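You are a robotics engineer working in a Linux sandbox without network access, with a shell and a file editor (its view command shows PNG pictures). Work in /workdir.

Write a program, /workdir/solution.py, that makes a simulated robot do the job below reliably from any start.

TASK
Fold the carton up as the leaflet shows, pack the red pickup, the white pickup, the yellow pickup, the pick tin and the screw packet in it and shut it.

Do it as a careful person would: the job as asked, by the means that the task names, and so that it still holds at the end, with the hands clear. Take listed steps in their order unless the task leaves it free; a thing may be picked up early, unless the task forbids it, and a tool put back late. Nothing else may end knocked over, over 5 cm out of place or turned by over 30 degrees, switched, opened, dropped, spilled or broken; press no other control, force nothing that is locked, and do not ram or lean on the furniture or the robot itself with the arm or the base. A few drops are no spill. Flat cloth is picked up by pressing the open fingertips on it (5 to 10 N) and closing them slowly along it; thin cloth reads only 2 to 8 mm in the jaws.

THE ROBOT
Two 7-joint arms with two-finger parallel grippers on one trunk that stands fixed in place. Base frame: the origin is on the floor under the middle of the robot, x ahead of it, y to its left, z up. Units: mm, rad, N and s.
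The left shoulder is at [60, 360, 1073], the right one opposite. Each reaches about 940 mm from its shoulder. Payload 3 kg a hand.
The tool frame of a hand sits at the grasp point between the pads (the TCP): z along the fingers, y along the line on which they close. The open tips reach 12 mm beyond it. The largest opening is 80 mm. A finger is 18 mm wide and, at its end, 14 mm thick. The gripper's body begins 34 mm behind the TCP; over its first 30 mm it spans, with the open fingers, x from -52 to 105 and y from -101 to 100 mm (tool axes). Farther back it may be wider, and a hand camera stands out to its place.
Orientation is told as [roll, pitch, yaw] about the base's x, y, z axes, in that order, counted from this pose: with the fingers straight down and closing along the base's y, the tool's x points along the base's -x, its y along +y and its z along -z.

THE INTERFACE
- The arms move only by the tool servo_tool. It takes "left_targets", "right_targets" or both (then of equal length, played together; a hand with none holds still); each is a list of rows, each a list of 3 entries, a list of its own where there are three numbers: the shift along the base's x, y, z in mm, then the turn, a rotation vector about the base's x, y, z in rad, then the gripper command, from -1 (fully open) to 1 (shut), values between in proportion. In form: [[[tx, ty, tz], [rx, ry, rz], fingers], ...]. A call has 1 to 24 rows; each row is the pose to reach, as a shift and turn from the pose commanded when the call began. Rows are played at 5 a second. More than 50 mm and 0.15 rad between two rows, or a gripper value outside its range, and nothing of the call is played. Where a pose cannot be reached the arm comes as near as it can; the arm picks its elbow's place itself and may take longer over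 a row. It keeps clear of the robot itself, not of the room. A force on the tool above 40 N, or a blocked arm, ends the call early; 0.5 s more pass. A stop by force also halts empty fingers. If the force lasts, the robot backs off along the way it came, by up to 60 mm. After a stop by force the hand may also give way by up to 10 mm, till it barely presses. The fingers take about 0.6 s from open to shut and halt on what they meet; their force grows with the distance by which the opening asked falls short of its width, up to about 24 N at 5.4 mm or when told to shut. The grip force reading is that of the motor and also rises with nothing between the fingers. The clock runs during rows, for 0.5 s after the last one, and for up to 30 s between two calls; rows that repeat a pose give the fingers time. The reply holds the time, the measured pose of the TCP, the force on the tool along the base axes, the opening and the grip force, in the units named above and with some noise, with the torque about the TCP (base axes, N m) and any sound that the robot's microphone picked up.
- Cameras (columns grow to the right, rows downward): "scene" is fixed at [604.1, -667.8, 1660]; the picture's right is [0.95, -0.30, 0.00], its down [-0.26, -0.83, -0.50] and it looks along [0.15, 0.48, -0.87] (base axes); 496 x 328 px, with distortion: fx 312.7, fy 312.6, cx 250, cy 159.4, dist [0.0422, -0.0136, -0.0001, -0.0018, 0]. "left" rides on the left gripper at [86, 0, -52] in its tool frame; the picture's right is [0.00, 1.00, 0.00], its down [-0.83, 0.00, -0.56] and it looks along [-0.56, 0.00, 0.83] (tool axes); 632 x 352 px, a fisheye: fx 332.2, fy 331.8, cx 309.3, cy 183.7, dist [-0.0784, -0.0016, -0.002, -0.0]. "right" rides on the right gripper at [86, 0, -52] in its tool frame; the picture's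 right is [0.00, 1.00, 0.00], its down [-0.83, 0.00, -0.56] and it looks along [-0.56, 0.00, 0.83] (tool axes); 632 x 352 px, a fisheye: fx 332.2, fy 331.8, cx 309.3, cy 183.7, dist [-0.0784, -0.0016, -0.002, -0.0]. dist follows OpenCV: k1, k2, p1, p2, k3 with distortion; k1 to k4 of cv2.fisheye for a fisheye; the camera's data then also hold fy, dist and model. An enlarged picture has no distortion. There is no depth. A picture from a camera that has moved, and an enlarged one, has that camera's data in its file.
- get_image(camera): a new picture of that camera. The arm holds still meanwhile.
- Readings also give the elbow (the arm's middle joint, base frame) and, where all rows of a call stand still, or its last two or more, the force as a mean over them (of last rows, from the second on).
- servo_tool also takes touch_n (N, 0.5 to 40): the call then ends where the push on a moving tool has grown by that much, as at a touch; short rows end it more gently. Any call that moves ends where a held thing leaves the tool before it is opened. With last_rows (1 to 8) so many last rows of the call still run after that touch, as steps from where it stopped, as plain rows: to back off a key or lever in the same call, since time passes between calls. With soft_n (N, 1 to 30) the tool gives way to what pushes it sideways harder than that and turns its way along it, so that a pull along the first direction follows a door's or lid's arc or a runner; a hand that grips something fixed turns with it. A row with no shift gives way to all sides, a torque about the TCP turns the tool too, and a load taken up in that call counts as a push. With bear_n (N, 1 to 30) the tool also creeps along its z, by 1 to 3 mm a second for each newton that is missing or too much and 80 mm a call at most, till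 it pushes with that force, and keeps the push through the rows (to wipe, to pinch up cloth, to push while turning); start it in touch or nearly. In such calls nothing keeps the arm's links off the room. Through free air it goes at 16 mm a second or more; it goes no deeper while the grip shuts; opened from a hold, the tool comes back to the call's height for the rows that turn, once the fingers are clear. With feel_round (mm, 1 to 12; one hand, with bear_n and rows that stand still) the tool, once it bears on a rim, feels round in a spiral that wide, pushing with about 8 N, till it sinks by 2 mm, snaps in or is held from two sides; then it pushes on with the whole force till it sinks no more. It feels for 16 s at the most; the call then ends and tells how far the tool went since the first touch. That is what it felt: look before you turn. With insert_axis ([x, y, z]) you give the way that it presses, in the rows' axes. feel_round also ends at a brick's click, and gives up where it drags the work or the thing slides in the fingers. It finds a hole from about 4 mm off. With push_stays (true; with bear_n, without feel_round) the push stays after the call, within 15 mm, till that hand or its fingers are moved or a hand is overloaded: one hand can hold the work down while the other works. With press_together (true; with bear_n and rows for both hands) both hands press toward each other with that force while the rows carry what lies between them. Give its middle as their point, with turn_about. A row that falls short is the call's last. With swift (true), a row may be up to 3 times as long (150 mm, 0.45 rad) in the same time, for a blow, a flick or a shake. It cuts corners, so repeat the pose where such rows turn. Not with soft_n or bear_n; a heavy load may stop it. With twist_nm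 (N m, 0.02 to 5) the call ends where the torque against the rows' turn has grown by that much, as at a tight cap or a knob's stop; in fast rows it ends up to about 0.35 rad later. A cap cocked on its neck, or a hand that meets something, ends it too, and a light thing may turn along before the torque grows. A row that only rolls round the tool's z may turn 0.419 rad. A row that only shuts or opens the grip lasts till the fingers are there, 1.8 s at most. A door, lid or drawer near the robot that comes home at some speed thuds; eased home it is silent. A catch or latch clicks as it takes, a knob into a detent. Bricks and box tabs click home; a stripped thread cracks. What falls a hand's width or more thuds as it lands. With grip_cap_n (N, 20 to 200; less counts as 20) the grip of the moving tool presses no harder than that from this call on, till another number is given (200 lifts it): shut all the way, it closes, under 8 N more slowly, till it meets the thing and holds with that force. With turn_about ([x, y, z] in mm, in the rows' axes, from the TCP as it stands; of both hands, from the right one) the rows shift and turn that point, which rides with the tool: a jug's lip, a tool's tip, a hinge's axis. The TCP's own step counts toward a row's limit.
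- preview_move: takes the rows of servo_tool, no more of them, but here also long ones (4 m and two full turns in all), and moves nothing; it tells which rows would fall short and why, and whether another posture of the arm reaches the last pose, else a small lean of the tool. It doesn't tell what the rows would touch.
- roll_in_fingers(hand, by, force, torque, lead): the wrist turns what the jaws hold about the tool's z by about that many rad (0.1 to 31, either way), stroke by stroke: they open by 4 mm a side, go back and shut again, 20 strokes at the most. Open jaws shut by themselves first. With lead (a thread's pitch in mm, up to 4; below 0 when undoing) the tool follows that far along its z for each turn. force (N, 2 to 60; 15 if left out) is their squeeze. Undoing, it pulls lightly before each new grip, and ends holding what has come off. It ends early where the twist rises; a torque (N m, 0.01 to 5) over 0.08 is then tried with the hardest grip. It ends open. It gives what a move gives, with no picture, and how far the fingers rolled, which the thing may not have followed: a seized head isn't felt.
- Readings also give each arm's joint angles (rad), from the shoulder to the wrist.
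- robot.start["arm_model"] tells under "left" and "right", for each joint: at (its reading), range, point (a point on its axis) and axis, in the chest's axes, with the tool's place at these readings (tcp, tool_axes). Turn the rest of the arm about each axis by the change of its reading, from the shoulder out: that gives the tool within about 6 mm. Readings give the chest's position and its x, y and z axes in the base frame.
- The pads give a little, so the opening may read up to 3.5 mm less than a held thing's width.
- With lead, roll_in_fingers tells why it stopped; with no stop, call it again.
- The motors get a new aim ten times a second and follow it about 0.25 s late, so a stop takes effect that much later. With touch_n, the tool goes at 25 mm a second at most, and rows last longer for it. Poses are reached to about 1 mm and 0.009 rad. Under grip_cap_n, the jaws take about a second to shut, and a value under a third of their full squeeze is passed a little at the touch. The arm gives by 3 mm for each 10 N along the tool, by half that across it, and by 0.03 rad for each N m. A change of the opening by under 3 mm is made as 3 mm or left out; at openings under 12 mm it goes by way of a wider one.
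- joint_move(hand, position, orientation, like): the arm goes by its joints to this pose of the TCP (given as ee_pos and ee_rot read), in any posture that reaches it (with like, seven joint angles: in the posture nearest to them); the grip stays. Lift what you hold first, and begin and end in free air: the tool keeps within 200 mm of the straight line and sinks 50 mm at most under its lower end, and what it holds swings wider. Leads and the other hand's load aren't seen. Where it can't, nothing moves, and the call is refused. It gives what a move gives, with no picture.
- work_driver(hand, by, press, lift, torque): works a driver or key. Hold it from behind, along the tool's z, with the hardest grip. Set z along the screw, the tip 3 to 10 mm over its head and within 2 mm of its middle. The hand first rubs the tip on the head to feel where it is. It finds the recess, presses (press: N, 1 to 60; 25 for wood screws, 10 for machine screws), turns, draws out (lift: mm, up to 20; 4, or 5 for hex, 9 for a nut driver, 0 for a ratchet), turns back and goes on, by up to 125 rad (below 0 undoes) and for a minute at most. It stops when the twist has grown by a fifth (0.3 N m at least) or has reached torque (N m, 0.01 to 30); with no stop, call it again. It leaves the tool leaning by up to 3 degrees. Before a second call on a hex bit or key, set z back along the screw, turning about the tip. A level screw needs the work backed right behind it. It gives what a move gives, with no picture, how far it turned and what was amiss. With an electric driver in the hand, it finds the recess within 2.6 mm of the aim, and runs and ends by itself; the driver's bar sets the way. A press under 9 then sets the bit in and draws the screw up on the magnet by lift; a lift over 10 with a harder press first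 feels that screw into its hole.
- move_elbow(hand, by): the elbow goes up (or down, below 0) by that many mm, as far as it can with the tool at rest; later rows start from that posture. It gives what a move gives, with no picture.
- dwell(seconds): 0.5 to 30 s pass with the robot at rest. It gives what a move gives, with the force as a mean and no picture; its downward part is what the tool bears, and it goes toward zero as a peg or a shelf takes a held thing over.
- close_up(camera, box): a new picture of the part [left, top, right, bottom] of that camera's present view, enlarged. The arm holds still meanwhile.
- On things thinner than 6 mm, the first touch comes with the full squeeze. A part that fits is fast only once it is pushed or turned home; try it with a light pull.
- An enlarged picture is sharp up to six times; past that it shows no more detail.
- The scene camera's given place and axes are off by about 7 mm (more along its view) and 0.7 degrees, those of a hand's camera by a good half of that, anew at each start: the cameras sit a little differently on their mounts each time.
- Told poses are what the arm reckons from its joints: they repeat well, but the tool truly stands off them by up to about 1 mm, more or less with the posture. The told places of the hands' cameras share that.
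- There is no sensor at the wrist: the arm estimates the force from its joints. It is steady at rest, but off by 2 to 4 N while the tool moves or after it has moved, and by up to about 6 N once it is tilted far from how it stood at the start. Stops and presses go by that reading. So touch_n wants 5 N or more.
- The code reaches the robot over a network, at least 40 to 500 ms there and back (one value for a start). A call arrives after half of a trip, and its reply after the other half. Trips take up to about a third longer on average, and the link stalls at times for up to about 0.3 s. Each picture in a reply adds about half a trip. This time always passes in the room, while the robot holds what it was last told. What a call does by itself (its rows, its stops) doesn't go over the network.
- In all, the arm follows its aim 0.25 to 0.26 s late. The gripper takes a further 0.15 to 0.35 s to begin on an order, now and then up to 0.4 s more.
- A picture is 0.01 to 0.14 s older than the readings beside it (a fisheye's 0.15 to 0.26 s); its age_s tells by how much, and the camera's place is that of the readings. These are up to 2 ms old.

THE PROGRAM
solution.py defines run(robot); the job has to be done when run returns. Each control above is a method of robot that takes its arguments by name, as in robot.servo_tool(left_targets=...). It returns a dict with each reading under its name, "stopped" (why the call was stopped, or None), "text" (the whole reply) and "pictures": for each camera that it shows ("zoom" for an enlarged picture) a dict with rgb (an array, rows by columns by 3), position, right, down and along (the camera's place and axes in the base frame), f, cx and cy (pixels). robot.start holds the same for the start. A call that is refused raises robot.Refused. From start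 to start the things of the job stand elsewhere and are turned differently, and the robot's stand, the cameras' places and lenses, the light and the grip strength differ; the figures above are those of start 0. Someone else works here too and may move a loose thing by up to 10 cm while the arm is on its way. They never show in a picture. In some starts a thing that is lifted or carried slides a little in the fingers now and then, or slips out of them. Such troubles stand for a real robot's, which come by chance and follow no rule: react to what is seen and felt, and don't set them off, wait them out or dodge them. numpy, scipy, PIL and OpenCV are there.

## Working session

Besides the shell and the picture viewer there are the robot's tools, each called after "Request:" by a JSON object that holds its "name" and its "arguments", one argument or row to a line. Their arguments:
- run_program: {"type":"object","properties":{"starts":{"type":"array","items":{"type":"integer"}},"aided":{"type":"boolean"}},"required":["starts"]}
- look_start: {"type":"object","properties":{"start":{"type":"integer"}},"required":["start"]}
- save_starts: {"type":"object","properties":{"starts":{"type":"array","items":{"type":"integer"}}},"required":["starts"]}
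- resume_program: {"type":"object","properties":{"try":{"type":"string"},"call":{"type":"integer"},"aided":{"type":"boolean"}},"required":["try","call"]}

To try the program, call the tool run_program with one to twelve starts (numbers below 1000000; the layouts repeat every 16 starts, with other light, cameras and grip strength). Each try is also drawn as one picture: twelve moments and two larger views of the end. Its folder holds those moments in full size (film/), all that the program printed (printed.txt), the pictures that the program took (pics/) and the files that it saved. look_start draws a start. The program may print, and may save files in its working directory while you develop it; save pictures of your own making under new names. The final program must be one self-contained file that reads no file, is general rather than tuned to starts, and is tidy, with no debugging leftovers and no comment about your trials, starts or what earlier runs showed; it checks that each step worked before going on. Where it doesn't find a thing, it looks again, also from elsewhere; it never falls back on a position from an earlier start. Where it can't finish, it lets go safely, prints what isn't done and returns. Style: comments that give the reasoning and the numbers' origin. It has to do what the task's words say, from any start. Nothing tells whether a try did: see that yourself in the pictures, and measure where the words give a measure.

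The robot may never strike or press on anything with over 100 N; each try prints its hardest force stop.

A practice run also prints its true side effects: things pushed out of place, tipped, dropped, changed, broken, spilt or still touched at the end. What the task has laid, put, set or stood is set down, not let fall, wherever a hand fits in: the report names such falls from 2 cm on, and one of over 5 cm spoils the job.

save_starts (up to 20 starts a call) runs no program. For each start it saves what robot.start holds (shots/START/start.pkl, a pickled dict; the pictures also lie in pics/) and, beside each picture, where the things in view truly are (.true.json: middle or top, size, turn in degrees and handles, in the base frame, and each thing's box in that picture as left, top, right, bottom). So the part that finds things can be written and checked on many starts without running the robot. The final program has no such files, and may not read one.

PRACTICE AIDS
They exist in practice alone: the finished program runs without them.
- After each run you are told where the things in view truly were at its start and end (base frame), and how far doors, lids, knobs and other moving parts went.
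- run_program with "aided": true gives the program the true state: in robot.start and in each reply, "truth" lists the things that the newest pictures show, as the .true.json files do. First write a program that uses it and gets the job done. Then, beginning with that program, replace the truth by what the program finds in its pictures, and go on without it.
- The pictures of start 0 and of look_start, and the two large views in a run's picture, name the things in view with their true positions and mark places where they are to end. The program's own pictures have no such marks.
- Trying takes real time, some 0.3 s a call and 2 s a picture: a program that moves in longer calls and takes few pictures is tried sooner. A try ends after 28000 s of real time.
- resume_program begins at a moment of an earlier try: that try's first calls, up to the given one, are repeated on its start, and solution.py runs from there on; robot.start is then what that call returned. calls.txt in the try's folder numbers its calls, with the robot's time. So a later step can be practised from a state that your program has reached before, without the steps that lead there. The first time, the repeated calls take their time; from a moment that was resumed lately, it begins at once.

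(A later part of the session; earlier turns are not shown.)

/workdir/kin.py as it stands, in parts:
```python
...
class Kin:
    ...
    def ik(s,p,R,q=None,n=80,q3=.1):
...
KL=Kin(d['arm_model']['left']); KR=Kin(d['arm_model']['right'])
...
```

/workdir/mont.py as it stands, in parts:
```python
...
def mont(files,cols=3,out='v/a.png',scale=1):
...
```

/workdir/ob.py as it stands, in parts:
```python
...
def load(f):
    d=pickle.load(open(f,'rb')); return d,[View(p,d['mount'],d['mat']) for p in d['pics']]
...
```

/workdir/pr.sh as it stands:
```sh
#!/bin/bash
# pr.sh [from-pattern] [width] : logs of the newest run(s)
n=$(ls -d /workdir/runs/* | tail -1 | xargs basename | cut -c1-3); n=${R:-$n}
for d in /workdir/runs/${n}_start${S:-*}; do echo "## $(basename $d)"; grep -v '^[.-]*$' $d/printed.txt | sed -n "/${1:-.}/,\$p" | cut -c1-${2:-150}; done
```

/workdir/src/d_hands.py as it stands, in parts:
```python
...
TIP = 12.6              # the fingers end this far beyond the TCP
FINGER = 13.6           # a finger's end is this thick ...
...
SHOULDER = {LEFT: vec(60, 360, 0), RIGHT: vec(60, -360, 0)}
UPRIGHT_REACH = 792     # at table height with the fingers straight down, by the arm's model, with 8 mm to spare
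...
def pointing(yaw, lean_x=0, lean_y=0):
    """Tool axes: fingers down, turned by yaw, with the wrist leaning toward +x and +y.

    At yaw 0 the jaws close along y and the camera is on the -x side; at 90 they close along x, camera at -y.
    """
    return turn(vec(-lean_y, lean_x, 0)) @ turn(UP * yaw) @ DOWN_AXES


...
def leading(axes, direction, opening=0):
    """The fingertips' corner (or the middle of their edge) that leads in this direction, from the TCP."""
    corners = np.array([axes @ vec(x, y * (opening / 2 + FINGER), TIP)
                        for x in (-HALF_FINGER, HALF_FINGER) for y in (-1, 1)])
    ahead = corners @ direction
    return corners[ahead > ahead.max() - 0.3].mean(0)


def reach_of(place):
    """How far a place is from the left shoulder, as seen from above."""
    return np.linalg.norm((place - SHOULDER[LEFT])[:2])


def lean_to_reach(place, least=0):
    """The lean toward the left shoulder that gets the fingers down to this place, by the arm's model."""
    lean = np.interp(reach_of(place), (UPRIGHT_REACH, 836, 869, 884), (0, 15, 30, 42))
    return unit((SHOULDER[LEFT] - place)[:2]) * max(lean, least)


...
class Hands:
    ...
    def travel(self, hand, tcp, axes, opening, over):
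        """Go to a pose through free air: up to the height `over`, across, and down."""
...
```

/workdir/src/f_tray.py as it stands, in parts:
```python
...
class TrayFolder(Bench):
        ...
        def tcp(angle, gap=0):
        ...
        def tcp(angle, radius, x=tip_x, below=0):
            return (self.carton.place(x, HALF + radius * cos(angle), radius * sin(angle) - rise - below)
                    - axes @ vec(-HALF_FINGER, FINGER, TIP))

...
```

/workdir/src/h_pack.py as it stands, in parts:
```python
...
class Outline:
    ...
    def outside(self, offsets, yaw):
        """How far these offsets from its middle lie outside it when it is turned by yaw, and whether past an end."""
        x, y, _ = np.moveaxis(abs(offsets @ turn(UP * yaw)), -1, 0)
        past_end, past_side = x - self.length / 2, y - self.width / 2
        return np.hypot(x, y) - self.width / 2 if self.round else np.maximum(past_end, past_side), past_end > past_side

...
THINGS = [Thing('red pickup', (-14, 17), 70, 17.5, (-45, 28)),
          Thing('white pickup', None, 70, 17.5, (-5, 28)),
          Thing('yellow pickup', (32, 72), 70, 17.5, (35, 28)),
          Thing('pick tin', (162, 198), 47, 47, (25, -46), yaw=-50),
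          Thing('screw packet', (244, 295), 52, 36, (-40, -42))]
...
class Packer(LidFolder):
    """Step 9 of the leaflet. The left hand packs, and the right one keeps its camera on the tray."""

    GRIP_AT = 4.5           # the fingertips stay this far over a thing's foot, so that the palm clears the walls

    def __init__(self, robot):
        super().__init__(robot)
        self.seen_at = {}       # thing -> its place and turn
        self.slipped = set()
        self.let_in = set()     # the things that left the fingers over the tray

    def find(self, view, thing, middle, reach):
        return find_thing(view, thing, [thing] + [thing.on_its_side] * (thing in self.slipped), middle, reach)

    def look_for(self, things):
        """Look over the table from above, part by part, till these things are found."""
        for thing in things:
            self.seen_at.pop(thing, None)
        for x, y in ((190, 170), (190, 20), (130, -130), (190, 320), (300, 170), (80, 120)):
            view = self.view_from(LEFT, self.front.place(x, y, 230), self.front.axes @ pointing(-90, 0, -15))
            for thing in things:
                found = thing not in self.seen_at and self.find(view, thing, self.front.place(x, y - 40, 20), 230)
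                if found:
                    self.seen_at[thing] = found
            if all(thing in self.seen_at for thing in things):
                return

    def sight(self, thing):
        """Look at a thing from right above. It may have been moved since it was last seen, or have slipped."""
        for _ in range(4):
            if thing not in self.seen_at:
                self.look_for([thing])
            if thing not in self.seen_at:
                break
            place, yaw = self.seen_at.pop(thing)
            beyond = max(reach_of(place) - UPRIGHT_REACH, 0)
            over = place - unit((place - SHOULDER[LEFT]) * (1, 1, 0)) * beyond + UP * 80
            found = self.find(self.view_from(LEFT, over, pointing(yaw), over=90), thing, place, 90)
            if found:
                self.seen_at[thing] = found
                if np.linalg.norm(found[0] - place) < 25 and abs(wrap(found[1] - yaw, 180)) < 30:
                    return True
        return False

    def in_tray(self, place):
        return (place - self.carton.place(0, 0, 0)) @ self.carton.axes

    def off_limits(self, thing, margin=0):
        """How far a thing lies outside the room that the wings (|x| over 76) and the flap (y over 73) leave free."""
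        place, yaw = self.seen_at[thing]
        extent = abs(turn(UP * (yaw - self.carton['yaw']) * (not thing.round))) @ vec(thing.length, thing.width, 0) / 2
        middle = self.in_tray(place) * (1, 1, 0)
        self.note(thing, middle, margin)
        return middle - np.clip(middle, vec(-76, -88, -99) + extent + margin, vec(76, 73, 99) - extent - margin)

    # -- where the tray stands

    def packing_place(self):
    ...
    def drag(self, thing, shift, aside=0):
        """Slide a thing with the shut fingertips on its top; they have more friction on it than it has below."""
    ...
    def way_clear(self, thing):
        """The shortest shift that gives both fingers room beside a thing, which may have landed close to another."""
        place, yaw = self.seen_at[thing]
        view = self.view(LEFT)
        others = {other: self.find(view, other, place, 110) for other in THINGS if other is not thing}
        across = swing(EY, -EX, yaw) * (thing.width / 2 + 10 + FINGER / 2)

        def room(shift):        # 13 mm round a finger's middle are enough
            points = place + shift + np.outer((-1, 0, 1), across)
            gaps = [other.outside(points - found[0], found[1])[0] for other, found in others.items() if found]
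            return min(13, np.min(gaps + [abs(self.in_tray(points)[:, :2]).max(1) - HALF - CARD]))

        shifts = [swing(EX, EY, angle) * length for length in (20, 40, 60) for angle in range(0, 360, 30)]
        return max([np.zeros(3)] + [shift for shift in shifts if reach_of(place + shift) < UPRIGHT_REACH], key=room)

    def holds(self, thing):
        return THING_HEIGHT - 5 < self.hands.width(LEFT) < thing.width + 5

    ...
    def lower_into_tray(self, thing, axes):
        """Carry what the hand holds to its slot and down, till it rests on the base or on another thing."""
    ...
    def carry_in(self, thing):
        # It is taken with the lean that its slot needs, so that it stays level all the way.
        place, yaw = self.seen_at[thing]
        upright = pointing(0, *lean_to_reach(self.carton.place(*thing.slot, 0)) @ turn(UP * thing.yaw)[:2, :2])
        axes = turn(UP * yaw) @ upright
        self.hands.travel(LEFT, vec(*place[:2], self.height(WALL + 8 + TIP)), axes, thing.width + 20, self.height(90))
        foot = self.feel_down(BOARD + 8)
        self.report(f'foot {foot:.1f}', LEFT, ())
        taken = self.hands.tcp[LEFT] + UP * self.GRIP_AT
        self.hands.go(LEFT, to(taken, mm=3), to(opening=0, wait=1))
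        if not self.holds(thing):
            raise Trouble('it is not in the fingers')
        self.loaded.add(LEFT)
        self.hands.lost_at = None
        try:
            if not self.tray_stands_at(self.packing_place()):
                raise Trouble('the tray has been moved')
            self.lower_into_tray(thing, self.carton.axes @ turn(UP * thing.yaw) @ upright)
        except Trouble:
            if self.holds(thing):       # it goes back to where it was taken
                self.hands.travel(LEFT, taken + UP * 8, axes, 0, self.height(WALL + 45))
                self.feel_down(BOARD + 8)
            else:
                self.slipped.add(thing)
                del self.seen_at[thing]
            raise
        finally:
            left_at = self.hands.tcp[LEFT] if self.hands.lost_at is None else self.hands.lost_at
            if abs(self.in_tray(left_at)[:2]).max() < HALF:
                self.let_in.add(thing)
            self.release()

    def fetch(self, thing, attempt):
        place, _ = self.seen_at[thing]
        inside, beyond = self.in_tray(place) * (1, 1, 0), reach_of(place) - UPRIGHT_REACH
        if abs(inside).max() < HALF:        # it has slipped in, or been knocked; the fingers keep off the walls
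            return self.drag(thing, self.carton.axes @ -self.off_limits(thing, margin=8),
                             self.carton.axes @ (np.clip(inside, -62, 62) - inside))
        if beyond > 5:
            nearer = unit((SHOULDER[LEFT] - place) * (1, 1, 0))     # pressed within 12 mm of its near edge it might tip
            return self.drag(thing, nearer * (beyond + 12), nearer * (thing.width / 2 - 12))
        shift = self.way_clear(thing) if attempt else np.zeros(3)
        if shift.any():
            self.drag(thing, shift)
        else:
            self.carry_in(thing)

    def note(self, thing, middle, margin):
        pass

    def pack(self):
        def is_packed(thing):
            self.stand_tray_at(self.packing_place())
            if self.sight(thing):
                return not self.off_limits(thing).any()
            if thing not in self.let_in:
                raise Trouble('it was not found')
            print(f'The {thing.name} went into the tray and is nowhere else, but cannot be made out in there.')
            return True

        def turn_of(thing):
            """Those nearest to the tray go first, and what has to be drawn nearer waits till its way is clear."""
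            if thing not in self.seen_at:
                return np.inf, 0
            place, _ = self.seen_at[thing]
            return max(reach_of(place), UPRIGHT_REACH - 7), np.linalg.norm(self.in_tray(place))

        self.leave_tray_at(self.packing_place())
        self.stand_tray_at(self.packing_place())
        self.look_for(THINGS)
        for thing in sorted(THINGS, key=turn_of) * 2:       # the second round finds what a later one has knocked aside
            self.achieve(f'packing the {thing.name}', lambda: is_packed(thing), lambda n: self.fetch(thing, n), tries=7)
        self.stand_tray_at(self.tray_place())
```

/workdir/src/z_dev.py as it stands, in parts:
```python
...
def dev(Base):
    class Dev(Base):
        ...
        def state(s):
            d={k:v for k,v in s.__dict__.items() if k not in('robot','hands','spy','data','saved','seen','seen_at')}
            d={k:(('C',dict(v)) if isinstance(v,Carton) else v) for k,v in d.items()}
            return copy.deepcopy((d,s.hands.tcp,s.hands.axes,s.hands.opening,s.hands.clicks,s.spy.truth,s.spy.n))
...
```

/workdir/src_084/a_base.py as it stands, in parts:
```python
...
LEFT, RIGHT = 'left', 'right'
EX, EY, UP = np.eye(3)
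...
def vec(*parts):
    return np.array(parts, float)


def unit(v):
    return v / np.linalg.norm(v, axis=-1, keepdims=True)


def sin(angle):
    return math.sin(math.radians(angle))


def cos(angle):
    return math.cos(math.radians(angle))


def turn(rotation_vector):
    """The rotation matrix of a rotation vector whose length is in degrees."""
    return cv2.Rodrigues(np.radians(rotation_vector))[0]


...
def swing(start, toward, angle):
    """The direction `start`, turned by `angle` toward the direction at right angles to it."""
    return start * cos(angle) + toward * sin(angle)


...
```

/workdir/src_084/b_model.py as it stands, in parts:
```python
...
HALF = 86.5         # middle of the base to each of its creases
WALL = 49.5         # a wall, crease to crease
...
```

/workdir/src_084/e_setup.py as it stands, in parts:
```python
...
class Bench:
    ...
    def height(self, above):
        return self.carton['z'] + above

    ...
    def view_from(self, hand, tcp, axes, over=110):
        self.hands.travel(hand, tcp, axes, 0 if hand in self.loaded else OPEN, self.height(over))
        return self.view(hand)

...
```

View /workdir/v/a.png

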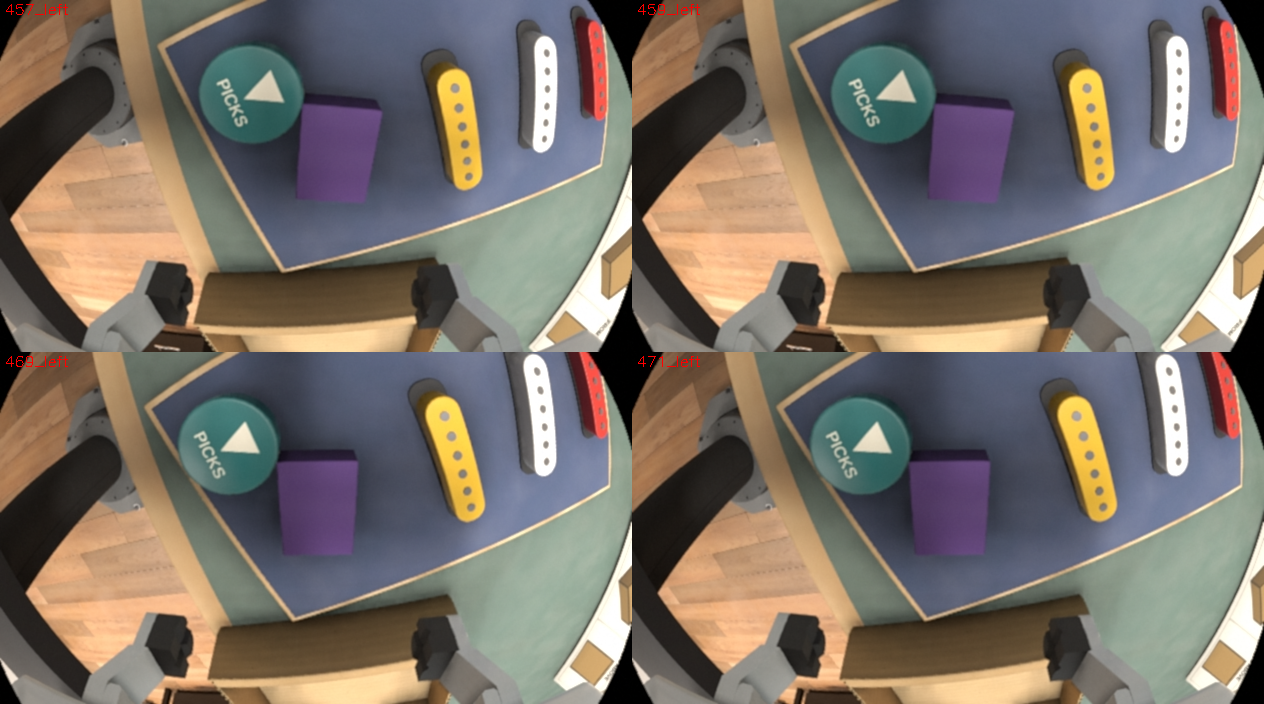

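```bash
cd /workdir; rm -rf src_090; cp -r src src_090; python - <<'E'
import re
p='src/h_pack.py'; s=open(p).read()
s=s.replace('''        self.let_in = set()     # the things that left the fingers over the tray
''','''        self.let_in = set()     # the things that left the fingers over the tray
        self.to_redo = {}       # a thing that fell -> how many more goes it gets at being set down properly
''')
s=s.replace('''        for x, y in ((190, 170), (190, 20), (130, -130), (190, 320), (300, 170), (80, 120)):
            view = self.view_from(LEFT, self.front.place(x, y, 230), self.front.axes @ pointing(-90, 0, -15))
''','''        for x, y in ((190, 170), (190, 20), (100, -110), (190, 320), (300, 170), (80, 120)):
            over = within_reach(self.front.place(x, y, 230), 715)       # it is less this high up, and leaning out
            view = self.view_from(LEFT, over, self.front.axes @ pointing(-90, 0, -15))
''')
s=s.replace('''            beyond = max(reach_of(place) - UPRIGHT_REACH, 0)
            over = place - unit((place - SHOULDER[LEFT]) * (1, 1, 0)) * beyond + UP * 80
            found = self.find(self.view_from(LEFT, over, pointing(yaw), over=90), thing, place, 90)
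''','''            view = self.view_from(LEFT, within_reach(place, UPRIGHT_REACH) + UP * 80, pointing(yaw), over=90)
            found = self.find(view, thing, place, 90)
''')
s=s.replace('''        place, yaw = self.seen_at[thing]
        x, y, _ = place - SHOULDER[LEFT]
        axes = pointing(math.degrees(math.atan2(y, x)) - 180, *lean_to_reach(place + aside))
        above = vec(*(place + aside)[:2], self.height(WALL + 8)) - leading(axes, -UP)
''','''        place, yaw = self.seen_at[thing]
        spot = place + aside
        if self.is_in_tray(place):      # the fingers keep off the walls
            spot = self.carton.place(*np.clip(self.in_tray(spot), -62, 62))
        x, y, _ = spot - SHOULDER[LEFT]
        axes = pointing(math.degrees(math.atan2(y, x)) - 180, *lean_to_reach(spot))
        above = vec(*spot[:2], self.height(WALL + 8)) - leading(axes, -UP)
''')
a=s.index('        view = self.view(LEFT)\n        others'); b=s.index('    def holds(self')
s=s[:a]+'''        view, side = self.view(LEFT), -1 if self.is_in_tray(place) else 1
        others = [(other, self.find(view, other, place, 110)) for other in THINGS if other is not thing]
        lengthwise, across = swing(EX, EY, yaw), swing(EY, -EX, yaw)
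        fingers = place + np.outer((-1, 1), across) * (thing.width / 2 + self.LEEWAY + FINGER / 2)
        rim = place + np.array([lengthwise * cos(angle) * thing.length / 2 + across * sin(angle) * thing.width / 2
                                for angle in range(0, 360, 30)])

        def gap(points):        # the walls take up from 79 to 88 mm off the tray's middle
            gaps = [other.outside(points - found[0], found[1])[0] for other, found in others if found]
            return np.min(gaps + [side * (abs(self.in_tray(points)[:, :2]).max(1) - 83.5) - 4.5])

        def merit(shift):       # 10 mm round a finger's middle are enough; nor should it run into anything
            return min(gap(fingers + shift), 10) + 2 * min(gap(rim + shift / 2), gap(rim + shift), 0)

        shifts = [swing(EX, EY, angle) * length for length in (15, 30, 45, 60) for angle in range(0, 360, 30)]
        return max([np.zeros(3)] + [shift for shift in shifts if reach_of(place + shift) < UPRIGHT_REACH], key=merit)

'''+s[b:]
s=s.replace('''so that the palm clears the walls
''','''so that the palm clears the walls
    LEEWAY = 8              # between a thing and each open finger; the looks are good to 3 mm
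''')
s=s.replace('''        self.hands.travel(LEFT, vec(*place[:2], self.height(WALL + 8 + TIP)), axes, thing.width + 20, self.height(90))
''','''        self.hands.travel(LEFT, vec(*place[:2], self.height(WALL + 8 + TIP)), axes, thing.width + 2 * self.LEEWAY,
                          self.height(90))
''')
s=s.replace('''            self.lower_into_tray(thing, self.carton.axes @ turn(UP * thing.yaw) @ upright)
''','''            self.lower_into_tray(thing, self.carton.axes @ turn(UP * thing.yaw) @ upright)
            self.to_redo[thing] = 0
''')
s=s.replace('''                self.slipped.add(thing)
''','''                self.slipped.add(thing)
                self.to_redo[thing] = 4
''')
s=s.replace('''            left_at = self.hands.tcp[LEFT] if self.hands.lost_at is None else self.hands.lost_at
            if abs(self.in_tray(left_at)[:2]).max() < HALF:
''','''            if self.is_in_tray(self.hands.tcp[LEFT] if self.hands.lost_at is None else self.hands.lost_at):
''')
s=s.replace('''    def off_limits(self''','''    def is_in_tray(self, place):
        return abs(self.in_tray(place)[:2]).max() < HALF

    def off_limits(self''')
a=s.index('    def fetch(self'); b=s.index('    def note(self')
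s=s[:a]+'''    def fetch(self, thing, attempt):
        """One go at a thing: carry it to its slot, or first slide it to where the fingers can take it."""
        place, _ = self.seen_at[thing]
        self.to_redo[thing] = max(self.to_redo.get(thing, 0) - 1, 0)
        if self.is_in_tray(place) and self.off_limits(thing).any():
            return self.drag(thing, self.carton.axes @ -self.off_limits(thing, margin=12))
        if reach_of(place) > UPRIGHT_REACH + 5:
            nearer = within_reach(place, UPRIGHT_REACH - 12) - place
            return self.drag(thing, nearer, unit(nearer) * (thing.width / 2 - 12))      # nearer its edge it might tip
        shift = self.way_clear(thing) if attempt % 2 else np.zeros(3)
        if shift.any():
            self.drag(thing, shift)
        else:
            self.carry_in(thing)

'''+s[b:]
s=s.replace("return not self.off_limits(thing).any()\n","return not self.off_limits(thing).any() and not self.to_redo.get(thing)\n")
s=s.replace("lambda n: self.fetch(thing, n), tries=7)","lambda n: self.fetch(thing, n), tries=9)")
open(p,'w').write(s)
p='src/d_hands.py'; s=open(p).read()
s=s.replace('''def lean_to_reach(''','''def within_reach(place, reach):
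    """The place, drawn toward the left shoulder if it is farther from that than `reach`."""
    return place + unit((SHOULDER[LEFT] - place) * (1, 1, 0)) * max(reach_of(place) - reach, 0)


def lean_to_reach(''')
open(p,'w').write(s)
E
cat kin.py | head -60
```

```text
import pickle, numpy as np, math
from lib0 import *
class Kin:
    def __init__(s,m,chest=(0,0,1073)):
        s.q0=np.array(m['at']); s.rng=np.array(m['range']); s.pt=np.array(m['point'])+chest; a=np.array(m['axis']); s.ax=a/np.linalg.norm(a,axis=1)[:,None]
        s.tcp=np.array(m['tcp'])+chest; s.Rt=np.array(m['tool_axes']).T
        s.K=[np.array([[0,-a[2],a[1]],[a[2],0,-a[0]],[-a[1],a[0],0]]) for a in s.ax]
    def fk(s,q):
        R=np.eye(3); t=np.zeros(3); P=[];A=[]
        for i in range(7):
            P.append(R@s.pt[i]+t); A.append(R@s.ax[i]); d=q[i]-s.q0[i]
            Q=np.eye(3)+math.sin(d)*s.K[i]+(1-math.cos(d))*s.K[i]@s.K[i]
            t=t+R@(s.pt[i]-Q@s.pt[i]); R=R@Q
        return R@s.tcp+t,R@s.Rt,np.array(P),np.array(A)
    def ik(s,p,R,q=None,n=80,q3=.1):
        q=s.q0.copy() if q is None else np.array(q,float)
        for _ in range(n):
            x,Q,P,A=s.fk(q); E=R@Q.T
            e=np.r_[p-x,300*Rot.from_matrix(E).as_rotvec()]
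            if np.linalg.norm(e)<.3 and abs(q[2]-q3)<.05: break
            J=np.vstack([np.cross(A,x-P).T,300*A.T])
            J=np.vstack([J,[0,0,15,0,0,0,0]]); dq=np.linalg.solve(J.T@J+30*np.eye(7),J.T@np.r_[e,15*(q3-q[2])]); dq*=min(1,.3/np.abs(dq).max())
            q=np.clip(q+dq,s.rng[:,0]+.02,s.rng[:,1]-.02)
        return q,np.linalg.norm(e)
d=pickle.load(open('/workdir/shots/0/start.pkl','rb'))
KL=Kin(d['arm_model']['left']); KR=Kin(d['arm_model']['right'])
if __name__=='__main__':
    for tilt in (0,15,30,45,60):
        out=[]
        for az in (-45,):
          dv=np.array([math.cos(math.radians(az)),math.sin(math.radians(az)),0])
          R=Rz(az)@Ry(-tilt)@R0
          best=0;q=None
          for r in range(700,1000,10):
            q,e=KL.ik(np.array([60,360,755.])+r*dv,R,q)
            if e<1: best=r; qq=q
          print(tilt,best,qq.round(2))
```

```bash
cd /workdir; ./mk Try "pack2 shut2 end"; python - <<'E'
from kin import *
import solution as S
for fx in (480,531,580,630):
  for x,y in ((190, 170), (190, 20), (100, -110), (190, 320), (300, 170), (80, 120)):
    p=S.within_reach(np.array([fx+x,y,970.]),715); R=S.pointing(-90,0,-15)
    q,e=KL.ik(p,R,[.3,.5,0,1.8,0,.9,-1.2],n=200); print(fx,x,y,p[:2].round(),round(e,1),q[3].round(2),end=' | ')
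  print()
E
```

```text
480 190 170 [670. 170.] 0.0 1.74 | 480 190 20 [670.  20.] 0.1 1.36 | 480 100 -110 [ 580. -110.] 0.0 1.28 | 480 190 320 [670. 320.] 0.0 1.91 | 480 300 170 [751. 178.] 0.0 1.34 | 480 80 120 [560. 120.] 0.0 2.06 | 
531 190 170 [721. 170.] 0.0 1.5 | 531 190 20 [696.  33.] 0.2 1.26 | 531 100 -110 [612. -94.] 0.1 1.19 | 531 190 320 [721. 320.] 0.0 1.69 | 531 300 170 [754. 189.] 0.0 1.35 | 531 80 120 [611. 120.] 0.0 1.88 | 
580 190 170 [751. 175.] 0.0 1.34 | 580 190 20 [705.  51.] 0.1 1.27 | 580 100 -110 [630. -72.] 0.0 1.2 | 580 190 320 [770. 320.] 0.0 1.43 | 580 300 170 [757. 199.] 0.0 1.35 | 580 80 120 [660. 120.] 0.0 1.68 | 
630 190 170 [754. 187.] 0.0 1.35 | 630 190 20 [713.  68.] 0.1 1.28 | 630 100 -110 [645. -51.] 0.0 1.21 | 630 190 320 [774. 322.] 0.0 1.41 | 630 300 170 [759. 207.] 0.0 1.36 | 630 80 120 [710. 120.] 0.0 1.44 | 
```

Request:
{"name": "resume_program", "arguments": {
  "try": "084_start25",
  "call": 344,
  "aided": true
}}

```text
start 25: the program crashed; ended at 1387 s after 474 calls; force stops 0; side effects: red pickup was let fall 5 cm into its place; pick tin was let fall 4 cm into its place; picture: runs/091_start25/film.png
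truly, at the start (base frame, mm): carton middle [722.0, -211.0, 741.0], turned -162.0 degrees; red pickup middle [820.0, 116.0, 758.0], turned -74.0 degrees; carton inside top [722.0, -212.0, 743.0], turned -162.0 degrees; white pickup middle [765.0, 96.0, 758.0], turned -83.0 degrees; yellow pickup middle [710.0, 77.0, 758.0], turned -76.0 degrees; pick tin middle [628.0, 107.0, 757.0], turned -68.0 degrees; screw packet middle [644.0, 28.0, 757.0], turned -84.0 degrees; carton right front ear middle [581.0, -139.0, 741.0], turned to -0.0 degrees (shut 90.0, open 0.0); carton right side middle [616.0, -246.0, 741.0], turned to 0.0 degrees (shut 90.0, open 0.0); carton front wall middle [687.0, -105.0, 741.0], turned to -0.0 degrees (shut 90.0, open 0.0); carton wall top middle [678.0, -79.0, 741.0], turned to -0.0 degrees (shut 90.0, open 0.0); carton right back ear middle [651.0, -351.0, 741.0], turned to 0.0 degrees (shut 90.0, open 0.0); carton inner wall middle [669.0, -53.0, 741.0], turned to -0.0 degrees (shut 90.0, open 0.0); grey t-shirt middle [715.0, 356.0, 781.0], its own corners (two of the hem, then the upper outer ends) [[579.0, 400.0, 742.0], [715.0, 374.0, 741.0], [629.0, 279.0, 743.0], [645.0, 434.0, 741.0]], the middle of its top edge [854.0, 347.0, 749.0], 13% lying open; packing board middle [720.0, 85.0, 744.0], turned -78.0 degrees; carton back wall middle [757.0, -317.0, 741.0], turned to -0.0 degrees (shut 90.0, open 0.0)
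truly, at the end (base frame, mm): carton middle [625.0, -137.0, 741.0], turned 179.0 degrees; red pickup middle [600.0, -89.0, 776.0], turned -102.0 degrees; carton inside top [625.0, -139.0, 743.0], turned 179.0 degrees; white pickup middle [625.0, -100.0, 752.0], turned -90.0 degrees; yellow pickup middle [661.0, -107.0, 752.0], turned -86.0 degrees; pick tin middle [674.0, -83.0, 766.0], turned -62.0 degrees; screw packet middle [586.0, -177.0, 751.0], turned -87.0 degrees; carton wall top middle [626.0, -54.0, 791.0], turned to 79.9 degrees (shut 90.0, open 0.0); carton inner wall middle [625.0, -57.0, 768.0], turned to 99.1 degrees (shut 90.0, open 0.0); carton front wall middle [626.0, -50.0, 766.0], turned to 89.5 degrees (shut 90.0, open 0.0); carton right side middle [539.0, -136.0, 766.0], turned to 90.9 degrees (shut 90.0, open 0.0); carton lid flap middle [622.0, -400.0, 879.0], turned to 56.2 degrees (shut 90.0, open 0.0); carton left side middle [711.0, -138.0, 766.0], turned to 90.3 degrees (shut 90.0, open 0.0); carton right back ear middle [565.0, -218.0, 766.0], turned to 93.6 degrees (shut 90.0, open 0.0); carton left back ear middle [683.0, -220.0, 766.0], turned to 92.6 degrees (shut 90.0, open 0.0); carton back wall middle [624.0, -244.0, 755.0], turned to 34.3 degrees (shut 90.0, open 0.0)
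truly, parts that move: carton right front ear turns from 90 (shut) to 0 (open) degrees: -0 at the start, -0 to 89.6 on the way, 89.6 at the end; carton right side turns from 90 (shut) to 0 (open) degrees: 0 at the start, 0 to 91 on the way, 90.9 at the end; carton front wall turns from 90 (shut) to 0 (open) degrees: -0 at the start, -0 to 89.9 on the way, 89.5 at the end; carton wall top turns from 90 (shut) to 0 (open) degrees: -0 at the start, -0 to 82 on the way, 79.9 at the end; carton right back ear turns from 90 (shut) to 0 (open) degrees: 0 at the start, 0 to 93.7 on the way, 93.6 at the end; carton inner wall turns from 90 (shut) to 0 (open) degrees: -0 at the start, -0 to 99.1 on the way, 99.1 at the end; carton back wall turns from 90 (shut) to 0 (open) degrees: -0 at the start, -0 to 35.3 on the way, 34.3 at the end; carton left side turns from 90 (shut) to 0 (open) degrees: 90.8 at the start, 90.3 to 90.8 on the way, 90.3 at the end
731 q0.78 in -4 28 err 1.0 -2.4 0 z752 tilt0
  see627 r q0.81 625 -141 -0.5 err -0.0 -3.7 0.5 BA34/34
  thing630 red pickup 818 112 -72 r797 q0.89 in 187 243 err 0.6 -0.8 0 z758 tilt0
   dragged 24.6 [-16.   5.   0.] e[0 -1 3] F[2 2 6] w0 d -4 -7 -1
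  see637 r q0.77 625 -139 -0.5 err 0.5 -1.9 0.5 BA34/34
  thing640 red pickup 801 116 -72 r780 q0.90 in 171 247 err 0.3 -1.0 0 z758 tilt0
   foot 7.2 e[-0 -1 0] F[1 -0 1] w33 d -4 -7 -1
  see648 r q0.76 625 -139 -0.5 err 0.5 -1.7 0.5 BA34/34
  DROP red pickup
   RETRY test drop
  see655 r q0.76 625 -140 -0.5 err 0.3 -2.7 0.5 BA34/34
The red pickup went into the tray and is nowhere else, but cannot be made out in there.
  see706 r q0.81 625 -140 -0.5 err 0.1 -3.5 0.5 BA34/34
  thing709 screw packet 586 -175 -90 r751 q0.93 in -43 -45 err 0.2 1.7 -3 z751 tilt180
  see712 r q0.70 625 -141 -0.6 err 0.2 -3.6 0.4 BA34/34
  thing715 yellow pickup 663 -107 -87 r763 q0.86 in 34 23 err 1.0 -0.1 0 z752 tilt0
  see718 r q0.81 625 -141 -0.6 err 0.4 -3.8 0.4 BA34/34
  thing730 pick tin 707 -94 -72 r790 q0.60 in 77 37 err 13.9 -10.9 0 z767 tilt112
  thing730 pick tin 707 -94 -72 r790 q0.60 in 77 37 err 13.9 -10.9 0 z767 tilt112
   dragged 48.9 [-37.   0.   0.] e[-1 -1 0] F[1 -0 3] w0 d -4 -7 -1
  see737 r q0.78 625 -141 -0.5 err 0.2 -3.6 0.5 BA34/34
The pick tin went into the tray and is nowhere else, but cannot be made out in there.
  see761 r q0.74 626 -139 -0.5 err 0.5 -2.2 0.5 BA34/34
  thing764 white pickup 626 -104 -90 r732 q0.71 in -3 27 err 1.0 -3.9 0 z752 tilt0
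  see767 r q0.81 625 -141 -0.6 err 0.2 -3.8 0.4 BA34/34
The red pickup went into the tray and is nowhere else, but cannot be made out in there.
  see818 r q0.81 625 -140 -0.5 err 0.3 -3.1 0.5 BA34/34
Traceback (most recent call last):
  File "solution.py", line 1928, in run
    j=dev(Try)(robot); j.stages("pack2 shut2 end")
                       ~~~~~~~~^^^^^^^^^^^^^^^^^^^
  File "solution.py", line 1919, in stages
    s.stage=n; s.saved[s.key()]=s.state(); pickle.dump(s.saved,open('ckpt.pkl','wb')); print(f'== {n} call {s.spy.n} t{s.hands.reading["clock"]:.0f}')
                                           ~~~~~~~~~~~^^^^^^^^^^^^^^^^^^^^^^^^^^^^^^^
_pickle.PicklingError: Can't pickle <class '<run_path>.Thing'>: import of module '<run_path>' failed
```

```bash
cd /workdir; R=091 ./pr.sh . 150 | grep -v "wound\|see[0-9]* r" | head -70; ls runs/091_start25/pics | grep left.png | tr '\n' ' '
```

```text
## 091_start25
restored 090_start25 pack2
== pack2 call 344 t728
  thing358 screw packet 645 16 -81 r679 q0.85 in 15 147 err 0.1 -0.8 1 z757 tilt0
   foot 7.3 e[1 -0 0] F[3 0 3] w52 d -0 -1 0
  DROP screw packet
   RETRY test drop
  thing377 screw packet 681 54 -75 r693 q0.73 in 51 184 err 7.1 -17.3 -1 z767 tilt90
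   dragged 43.3 [-26. -15.  -0.] e[-0 -0 7] F[-4 4 15] w0 d -0 -1 0
  thing389 screw packet 666 61 -90 r675 q0.76 in 35 192 err 1.6 -4.8 0 z765 tilt151
   foot 24.4 e[0 -0 0] F[1 -1 3] w52 d -0 -1 0
   RETRY it is not in the fingers
  thing399 screw packet 678 64 -90 r685 q0.90 in 47 195 err 0.6 -0.8 -5 z757 tilt180
   dragged 23.3 [-26. -15.  -0.] e[2 1 3] F[3 4 8] w0 d -0 -1 0
  thing411 screw packet 668 57 -90 r680 q0.91 in 38 187 err 1.1 -1.3 -5 z757 tilt180
   foot 24.2 e[1 -0 0] F[1 -1 1] w52 d -0 -1 0
   RETRY it is not in the fingers
  thing421 screw packet 667 57 -90 r678 q0.90 in 36 187 err -0.4 -1.3 -5 z757 tilt180
   dragged 23.2 [-13.  -8.  -0.] e[1 1 3] F[5 2 5] w0 d -0 -1 0
  thing433 screw packet 661 52 -90 r675 q0.91 in 31 183 err 1.2 -0.8 -4 z757 tilt180
   foot 7.2 e[0 0 0] F[1 -0 1] w52 d -0 -1 0
   down 5.0 e[0 -0 0] F[2 1 2] w36 d -0 -1 0
  thing449 screw packet 586 -171 -90 r747 q0.93 in -43 -41 err 0.2 1.2 -3 z751 tilt180
  thing455 yellow pickup 711 67 -75 r714 q0.90 in 81 198 err 1.1 -0.8 0 z758 tilt0
   foot 7.2 e[0 0 0] F[2 -1 1] w33 d -4 -1 0
  DROP yellow pickup
   RETRY test drop
  thing474 yellow pickup 740 93 -84 r730 q0.65 in 109 224 err -0.4 -1.3 -3 z758 tilt0
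   dragged 24.5 [-26.  15.   0.] e[1 -1 3] F[3 -2 6] w0 d -4 -1 0
  thing486 yellow pickup 717 106 -81 r704 q0.90 in 86 237 err 0.6 -0.8 0 z758 tilt0
   foot 7.4 e[0 0 0] F[0 2 0] w33 d -4 -1 0
   down 5.8 e[1 -0 0] F[1 1 2] w18 d -4 -1 0
  thing502 yellow pickup 665 -101 -90 r760 q0.88 in 35 29 err 0.5 0.9 0 z752 tilt0
  thing508 pick tin 624 94 -90 r624 q0.87 in -6 225 err 0.1 -0.8 0 z757 tilt0
   foot 7.7 e[0 0 0] F[0 -2 3] w63 d -4 -1 0
  DROP pick tin
   RETRY test drop
The pick tin went into the tray and is nowhere else, but cannot be made out in there.
  thing575 white pickup 764 87 -81 r755 q0.87 in 133 218 err 1.6 -4.3 0 z758 tilt0
   foot 7.3 e[0 -0 0] F[2 -0 2] w34 d -4 -1 0
  DROP white pickup
   RETRY test drop
  thing594 white pickup 633 -18 -15 r687 q0.64 in 3 112 err 5.1 0.7 -3 z758 tilt0
   dragged 24.4 [ 8. 13.  0.] e[-0 -1 3] F[1 -3 6] w0 d -4 -1 0
  thing608 white pickup 639 -7 -12 r686 q0.78 in 9 124 err 4.1 0.1 0 z758 tilt0
   foot 13.8 e[-0 -0 0] F[0 0 1] w34 d -4 -9 0
   down 12.5 e[0 -1 0] F[0 -1 1] w17 d -4 -7 -1
  thing624 white pickup 626 -102 -90 r731 q0.78 in -4 28 err 1.0 -2.4 0 z752 tilt0
  thing630 red pickup 818 112 -72 r797 q0.89 in 187 243 err 0.6 -0.8 0 z758 tilt0
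   dragged 24.6 [-16.   5.   0.] e[0 -1 3] F[2 2 6] w0 d -4 -7 -1
  thing640 red pickup 801 116 -72 r780 q0.90 in 171 247 err 0.3 -1.0 0 z758 tilt0
   foot 7.2 e[-0 -1 0] F[1 -0 1] w33 d -4 -7 -1
  DROP red pickup
   RETRY test drop
The red pickup went into the tray and is nowhere else, but cannot be made out in there.
  thing709 screw packet 586 -175 -90 r751 q0.93 in -43 -45 err 0.2 1.7 -3 z751 tilt180
  thing715 yellow pickup 663 -107 -87 r763 q0.86 in 34 23 err 1.0 -0.1 0 z752 tilt0
  thing730 pick tin 707 -94 -72 r790 q0.60 in 77 37 err 13.9 -10.9 0 z767 tilt112
  thing730 pick tin 707 -94 -72 r790 q0.60 in 77 37 err 13.9 -10.9 0 z767 tilt112
   dragged 48.9 [-37.   0.   0.] e[-1 -1 0] F[1 -0 3] w0 d -4 -7 -1
The pick tin went into the tray and is nowhere else, but cannot be made out in there.
  thing764 white pickup 626 -104 -90 r732 q0.71 in -3 27 err 1.0 -3.9 0 z752 tilt0
The red pickup went into the tray and is nowhere else, but cannot be made out in there.
Traceback (most recent call last):
  File "solution.py", line 1928, in run
    j=dev(Try)(robot); j.stages("pack2 shut2 end")
403_left.png 409_left.png 426_left.png 429_left.png 431_left.png 441_left.png 452_left.png 454_left.png 464_left.png 474_left.png 476_left.png 487_left.png 503_left.png 510_left.png 526_left.png 529_left.png 531_left.png 542_left.png 558_left.png 564_left.png 581_left.png 584_left.png 587_left.png 590_left.png 593_left.png 596_left.png 599_left.png 602_left.png 605_left.png 608_left.png 611_left.png 614_left.png 617_left.png 621_left.png 624_left.png 627_left.png 633_left.png 649_left.png 652_left.png 654_left.png 667_left.png 683_left.png 689_left.png 700_left.png 702_left.png 718_left.png 721_left.png 724_left.png 727_left.png 730_left.png 733_left.png 736_left.png 740_left.png 743_left.png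 746_left.png 749_left.png 752_left.png 755_left.png 758_left.png 761_left.png 764_left.png 770_left.png 776_left.png 782_left.png 785_left.png 788_left.png 791_left.png 802_left.png 805_left.png 808_left.png 811_left.png 814_left.png 817_left.png 820_left.png 826_left.png 832_left.png 835_left.png 838_left.png 841_left.png 844_left.png 847_left.png 850_left.png 853_left.png 857_left.png 860_left.png 863_left.png 866_left.png 869_left.png 872_left.png 875_left.png 878_left.png 
```

```bash
cd /workdir; python -c "
from mont import mont
p='runs/091_start25/pics/'
mont([p+f'{n}.png' for n in ('581_left','587_left','590_left','770_left','788_left','826_left')],cols=2)"
```

```text
(no output)
```

View /workdir/v/a.png

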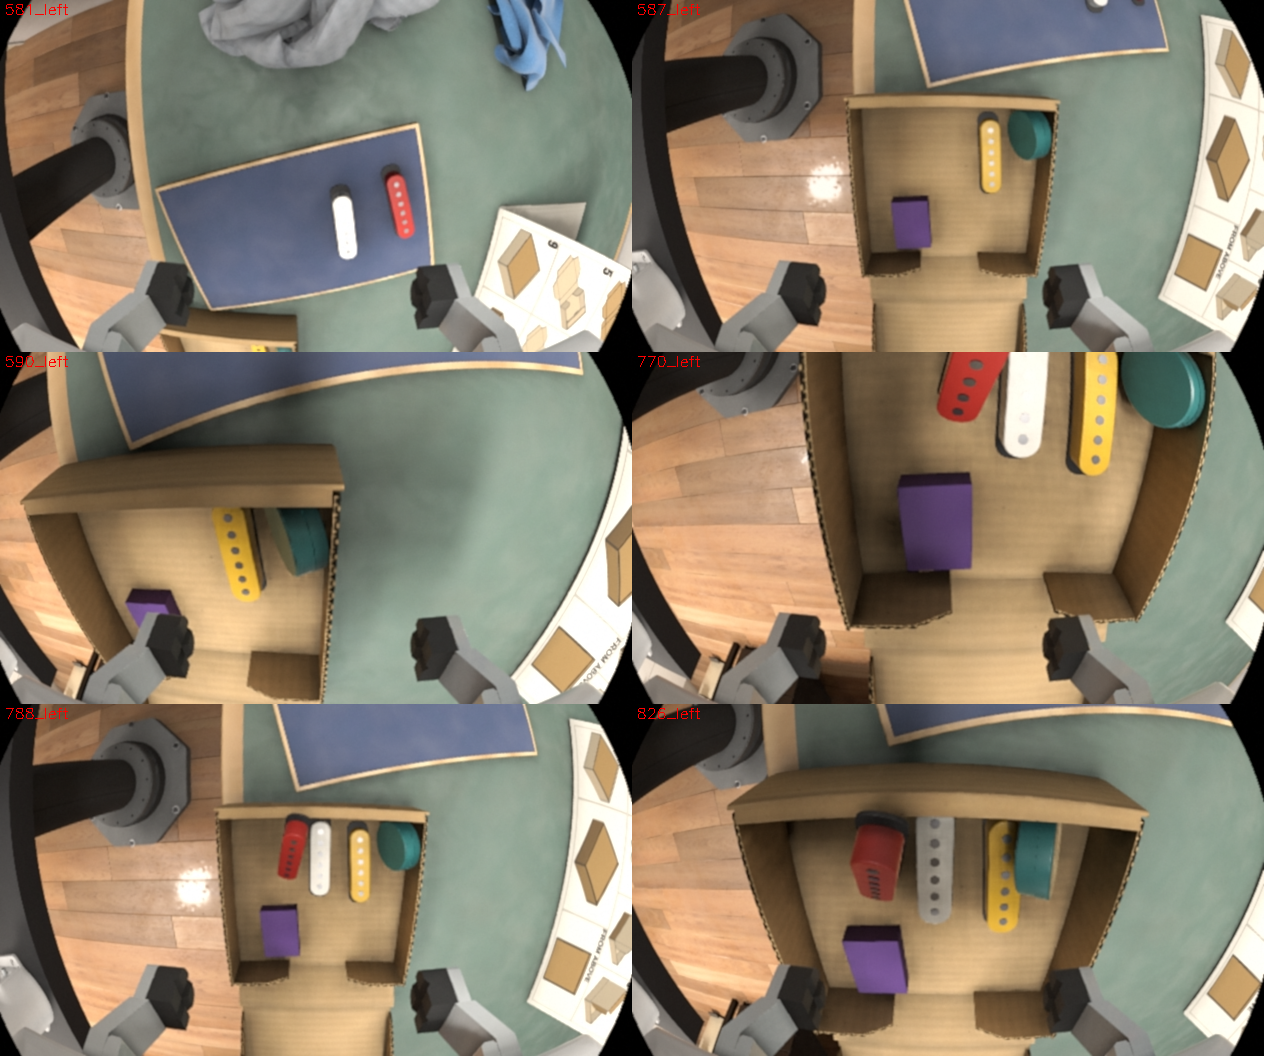

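```bash
cd /workdir; grep -l "slipped out\|left the tool" runs/0[6-9]*/printed.txt | tr '\n' ' '; echo; for f in $(grep -l "slipped out" runs/0[6-9]*/printed.txt); do echo "## $f"; grep -v "wound\|see[0-9]* r" $f | grep -B3 -A2 "slipped out" | cut -c1-130 | head -16; done
```

```text
runs/076_start0/printed.txt runs/081_start2/printed.txt runs/081_start4/printed.txt runs/081_start5/printed.txt runs/083_start3/printed.txt runs/084_start22/printed.txt runs/084_start31/printed.txt runs/090_start25/printed.txt 
## runs/081_start4/printed.txt
   foot 8.6 e[1 1 0] F[-2 2 2] w38 d -1 -2 1
   STOP stopped in row 10 (left hand): the held thing left the tool; the commanded pose is now the measured one
  see402 l q0.73 628 -128 -0.7 err 1.0 1.6 -0.7
   RETRY it slipped out of the fingers
  thing410 red pickup 709 102 -84 r699 q0.92 in 79 231 err 0.3 2.2 1 z757 tilt12
   foot 8.7 e[1 -1 0] F[-2 0 2] w37 d -1 -2 1
## runs/084_start22/printed.txt
  thing397 yellow pickup 714 164 -72 r683 q0.88 in 90 297 err -0.5 -1.0 0 z758 tilt0
   foot 8.2 e[-0 0 0] F[1 1 0] w38 d 2 4 -0
   STOP stopped in row 8 (left hand): the held thing left the tool; the commanded pose is now the measured one
   RETRY it slipped out of the fingers
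  thing415 yellow pickup 689 121 -78 r673 q0.87 in 64 253 err -0.0 -1.5 0 z758 tilt0
   foot 24.2 e[0 -0 0] F[-2 -1 1] w37 d 2 3 -1
## runs/090_start25/printed.txt
  thing570 yellow pickup 706 107 -81 r694 q0.89 in 76 237 err 1.5 -1.3 0 z758 tilt0
   foot 7.2 e[1 -0 0] F[1 -0 2] w37 d 1 -1 0
   STOP stopped in row 9 (left hand): the held thing left the tool; the commanded pose is now the measured one
   RETRY it slipped out of the fingers
  thing591 yellow pickup 656 49 -90 r672 q0.90 in 25 180 err 0.6 -0.8 -2 z758 tilt0
   foot 7.2 e[0 1 0] F[2 0 1] w37 d 1 -1 0
```

```bash
cd /workdir; python - <<'E'
import json,glob,numpy as np
for s in range(16):
    T={}
    for f in glob.glob(f'shots/{s}/**/*.true.json',recursive=True):
        d=json.load(open(f)); d=d if isinstance(d,list) else d.get('things',d)
        for t in d:
            if 'centre' in t: T[t['name']]=t
    r=lambda n: '%s %3.0f'%(n[:3],np.hypot(T[n]['centre'][0]-60,T[n]['centre'][1]-360)) if n in T else n[:3]+' ---'
    print(s,*[r(n) for n in ('red pickup','white pickup','yellow pickup','pick tin','screw packet')],'carton',np.round(T['carton']['centre'][:2]),round(T['carton']['yaw']),'board',T.get('packing board',{}).get('centre'),T.get('packing board',{}).get('yaw'))
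E
sed -i "s/'saved','seen','seen_at')}/'saved','seen','seen_at','slipped','let_in','to_redo')}/" src/z_dev.py; ./mk Try "pack shut2 end"
```

```text
0 red 860 whi 809 yel 757 pic 672 scr 703 carton [ 710. -218.] -169 board None None
1 red 853 whi 801 yel 751 pic 664 scr 699 carton [ 738. -274.] 164 board [769.0, 92.0, 744.0] -88.0
2 red 572 whi 627 yel 683 pic 764 scr 753 carton [ 692. -173.] -158 board [715.0, 204.0, 744.0] 86.0
3 red 574 whi 632 yel 690 pic 762 scr 768 carton [ 742. -175.] 173 board [722.0, 209.0, 744.0] 73.0
4 red 772 whi 723 yel 676 pic 589 scr 633 carton [ 731. -166.] -164 board None None
5 red 814 whi 756 yel 698 pic 624 scr 626 carton [ 711. -220.] 172 board [724.0, 110.0, 744.0] -109.0
6 red 776 whi 729 yel 683 pic 596 scr 642 carton [ 697. -191.] -150 board None None
7 red 791 whi 737 yel 685 pic 600 scr 628 carton [ 696. -274.] -154 board None None
8 red 806 whi 749 yel 693 pic 614 scr 627 carton [ 721. -164.] 173 board None None
9 red 798 whi 753 yel 709 pic 622 scr 672 carton [ 722. -211.] -162 board [720.0, 85.0, 744.0] -78.0
10 red 689 whi 734 yel 781 pic 867 scr 832 carton [ 724. -227.] 170 board [795.0, 118.0, 744.0] 101.0
11 red 598 whi 655 yel 712 pic 790 scr 785 carton [ 758. -253.] 165 board [713.0, 104.0, 744.0] 73.0
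12 red 673 whi 724 yel 776 pic 861 scr 837 carton [ 715. -216.] -178 board None None
13 red 809 whi 759 yel 710 pic 624 scr 663 carton [ 736. -213.] 170 board [728.0, 98.0, 744.0] -85.0
14 red 592 whi 644 yel 696 pic 781 scr 759 carton [ 752. -220.] -179 board [700.0, 108.0, 744.0] 86.0
15 red 840 whi 790 yel 742 pic 656 scr 696 carton [ 699. -320.] 163 board [724.0, 13.0, 744.0] -90.0
```

Request:
{"name": "resume_program", "arguments": {
  "try": "084_start25",
  "call": 344,
  "aided": true
}}

```text
start 25: the program crashed; ended at 728 s after 0 calls; force stops 0; side effects: px box front is still touched; px box inner is still touched; picture: runs/092_start25/film.png
truly, at the start (base frame, mm): carton middle [722.0, -211.0, 741.0], turned -162.0 degrees; red pickup middle [820.0, 116.0, 758.0], turned -74.0 degrees; carton inside top [722.0, -212.0, 743.0], turned -162.0 degrees; white pickup middle [765.0, 96.0, 758.0], turned -83.0 degrees; yellow pickup middle [710.0, 77.0, 758.0], turned -76.0 degrees; pick tin middle [628.0, 107.0, 757.0], turned -68.0 degrees; screw packet middle [644.0, 28.0, 757.0], turned -84.0 degrees; carton right front ear middle [581.0, -139.0, 741.0], turned to -0.0 degrees (shut 90.0, open 0.0); carton right side middle [616.0, -246.0, 741.0], turned to 0.0 degrees (shut 90.0, open 0.0); carton front wall middle [687.0, -105.0, 741.0], turned to -0.0 degrees (shut 90.0, open 0.0); carton wall top middle [678.0, -79.0, 741.0], turned to -0.0 degrees (shut 90.0, open 0.0); carton right back ear middle [651.0, -351.0, 741.0], turned to 0.0 degrees (shut 90.0, open 0.0); carton inner wall middle [669.0, -53.0, 741.0], turned to -0.0 degrees (shut 90.0, open 0.0); grey t-shirt middle [715.0, 356.0, 781.0], its own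 corners (two of the hem, then the upper outer ends) [[579.0, 400.0, 742.0], [715.0, 374.0, 741.0], [629.0, 279.0, 743.0], [645.0, 434.0, 741.0]], the middle of its top edge [854.0, 347.0, 749.0], 13% lying open; packing board middle [720.0, 85.0, 744.0], turned -78.0 degrees; carton back wall middle [757.0, -317.0, 741.0], turned to -0.0 degrees (shut 90.0, open 0.0)
truly, at the end (base frame, mm): carton middle [630.0, -131.0, 742.0], turned -180.0 degrees; red pickup middle [817.0, 113.0, 758.0], turned -72.0 degrees; carton inside top [630.0, -133.0, 743.0], turned -180.0 degrees; white pickup middle [762.0, 91.0, 758.0], turned -81.0 degrees; yellow pickup middle [708.0, 69.0, 758.0], turned -74.0 degrees; pick tin middle [625.0, 95.0, 757.0], turned -66.0 degrees; screw packet middle [645.0, 17.0, 757.0], turned -82.0 degrees; carton wall top middle [630.0, -48.0, 791.0], turned to 82.0 degrees (shut 90.0, open 0.0); carton inner wall middle [630.0, -51.0, 767.0], turned to 98.5 degrees (shut 90.0, open 0.0); carton front wall middle [630.0, -44.0, 766.0], turned to 89.9 degrees (shut 90.0, open 0.0); carton right front ear middle [573.0, -47.0, 766.0], turned to 89.6 degrees (shut 90.0, open 0.0); carton left side middle [716.0, -131.0, 766.0], turned to 90.8 degrees (shut 90.0, open 0.0); carton right side middle [544.0, -131.0, 766.0], turned to 91.0 degrees (shut 90.0, open 0.0); carton lid flap middle [631.0, -389.0, 885.0], turned to 56.2 degrees (shut 90.0, open 0.0); packing board middle [717.0, 77.0, 744.0], turned -76.0 degrees; carton right back ear middle [572.0, -212.0, 766.0], turned to 93.7 degrees (shut 90.0, open 0.0)
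truly, parts that move: carton right front ear turns from 90 (shut) to 0 (open) degrees: -0 at the start, -0 to 89.6 on the way, 89.6 at the end; carton right side turns from 90 (shut) to 0 (open) degrees: 0 at the start, 0 to 91 on the way, 91 at the end; carton front wall turns from 90 (shut) to 0 (open) degrees: -0 at the start, -0 to 89.9 on the way, 89.9 at the end; carton wall top turns from 90 (shut) to 0 (open) degrees: -0 at the start, -0 to 82 on the way, 82 at the end; carton right back ear turns from 90 (shut) to 0 (open) degrees: 0 at the start, 0 to 93.7 on the way, 93.7 at the end; carton inner wall turns from 90 (shut) to 0 (open) degrees: -0 at the start, -0 to 98.5 on the way, 98.5 at the end; carton back wall turns from 90 (shut) to 0 (open) degrees: -0 at the start, -0 to -0 on the way, -0 at the end; carton left side turns from 90 (shut) to 0 (open) degrees: 90.8 at the start, 90.8 to 90.8 on the way, 90.8 at the end
Traceback (most recent call last):
  File "solution.py", line 1928, in run
    j=dev(Try)(robot); j.stages("pack shut2 end")
                       ~~~~~~~~^^^^^^^^^^^^^^^^^^
  File "solution.py", line 1917, in stages
    if s.hands.reading['clock']>0: r=s.restore(); names=names[names.index(r):] if r in names[:-1] else names
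                                     ~~~~~~~~~^^
  File "solution.py", line 1908, in restore
    D=pickle.load(open(f,'rb')); k=min(D,key=ds)
EOFError: Ran out of input
```

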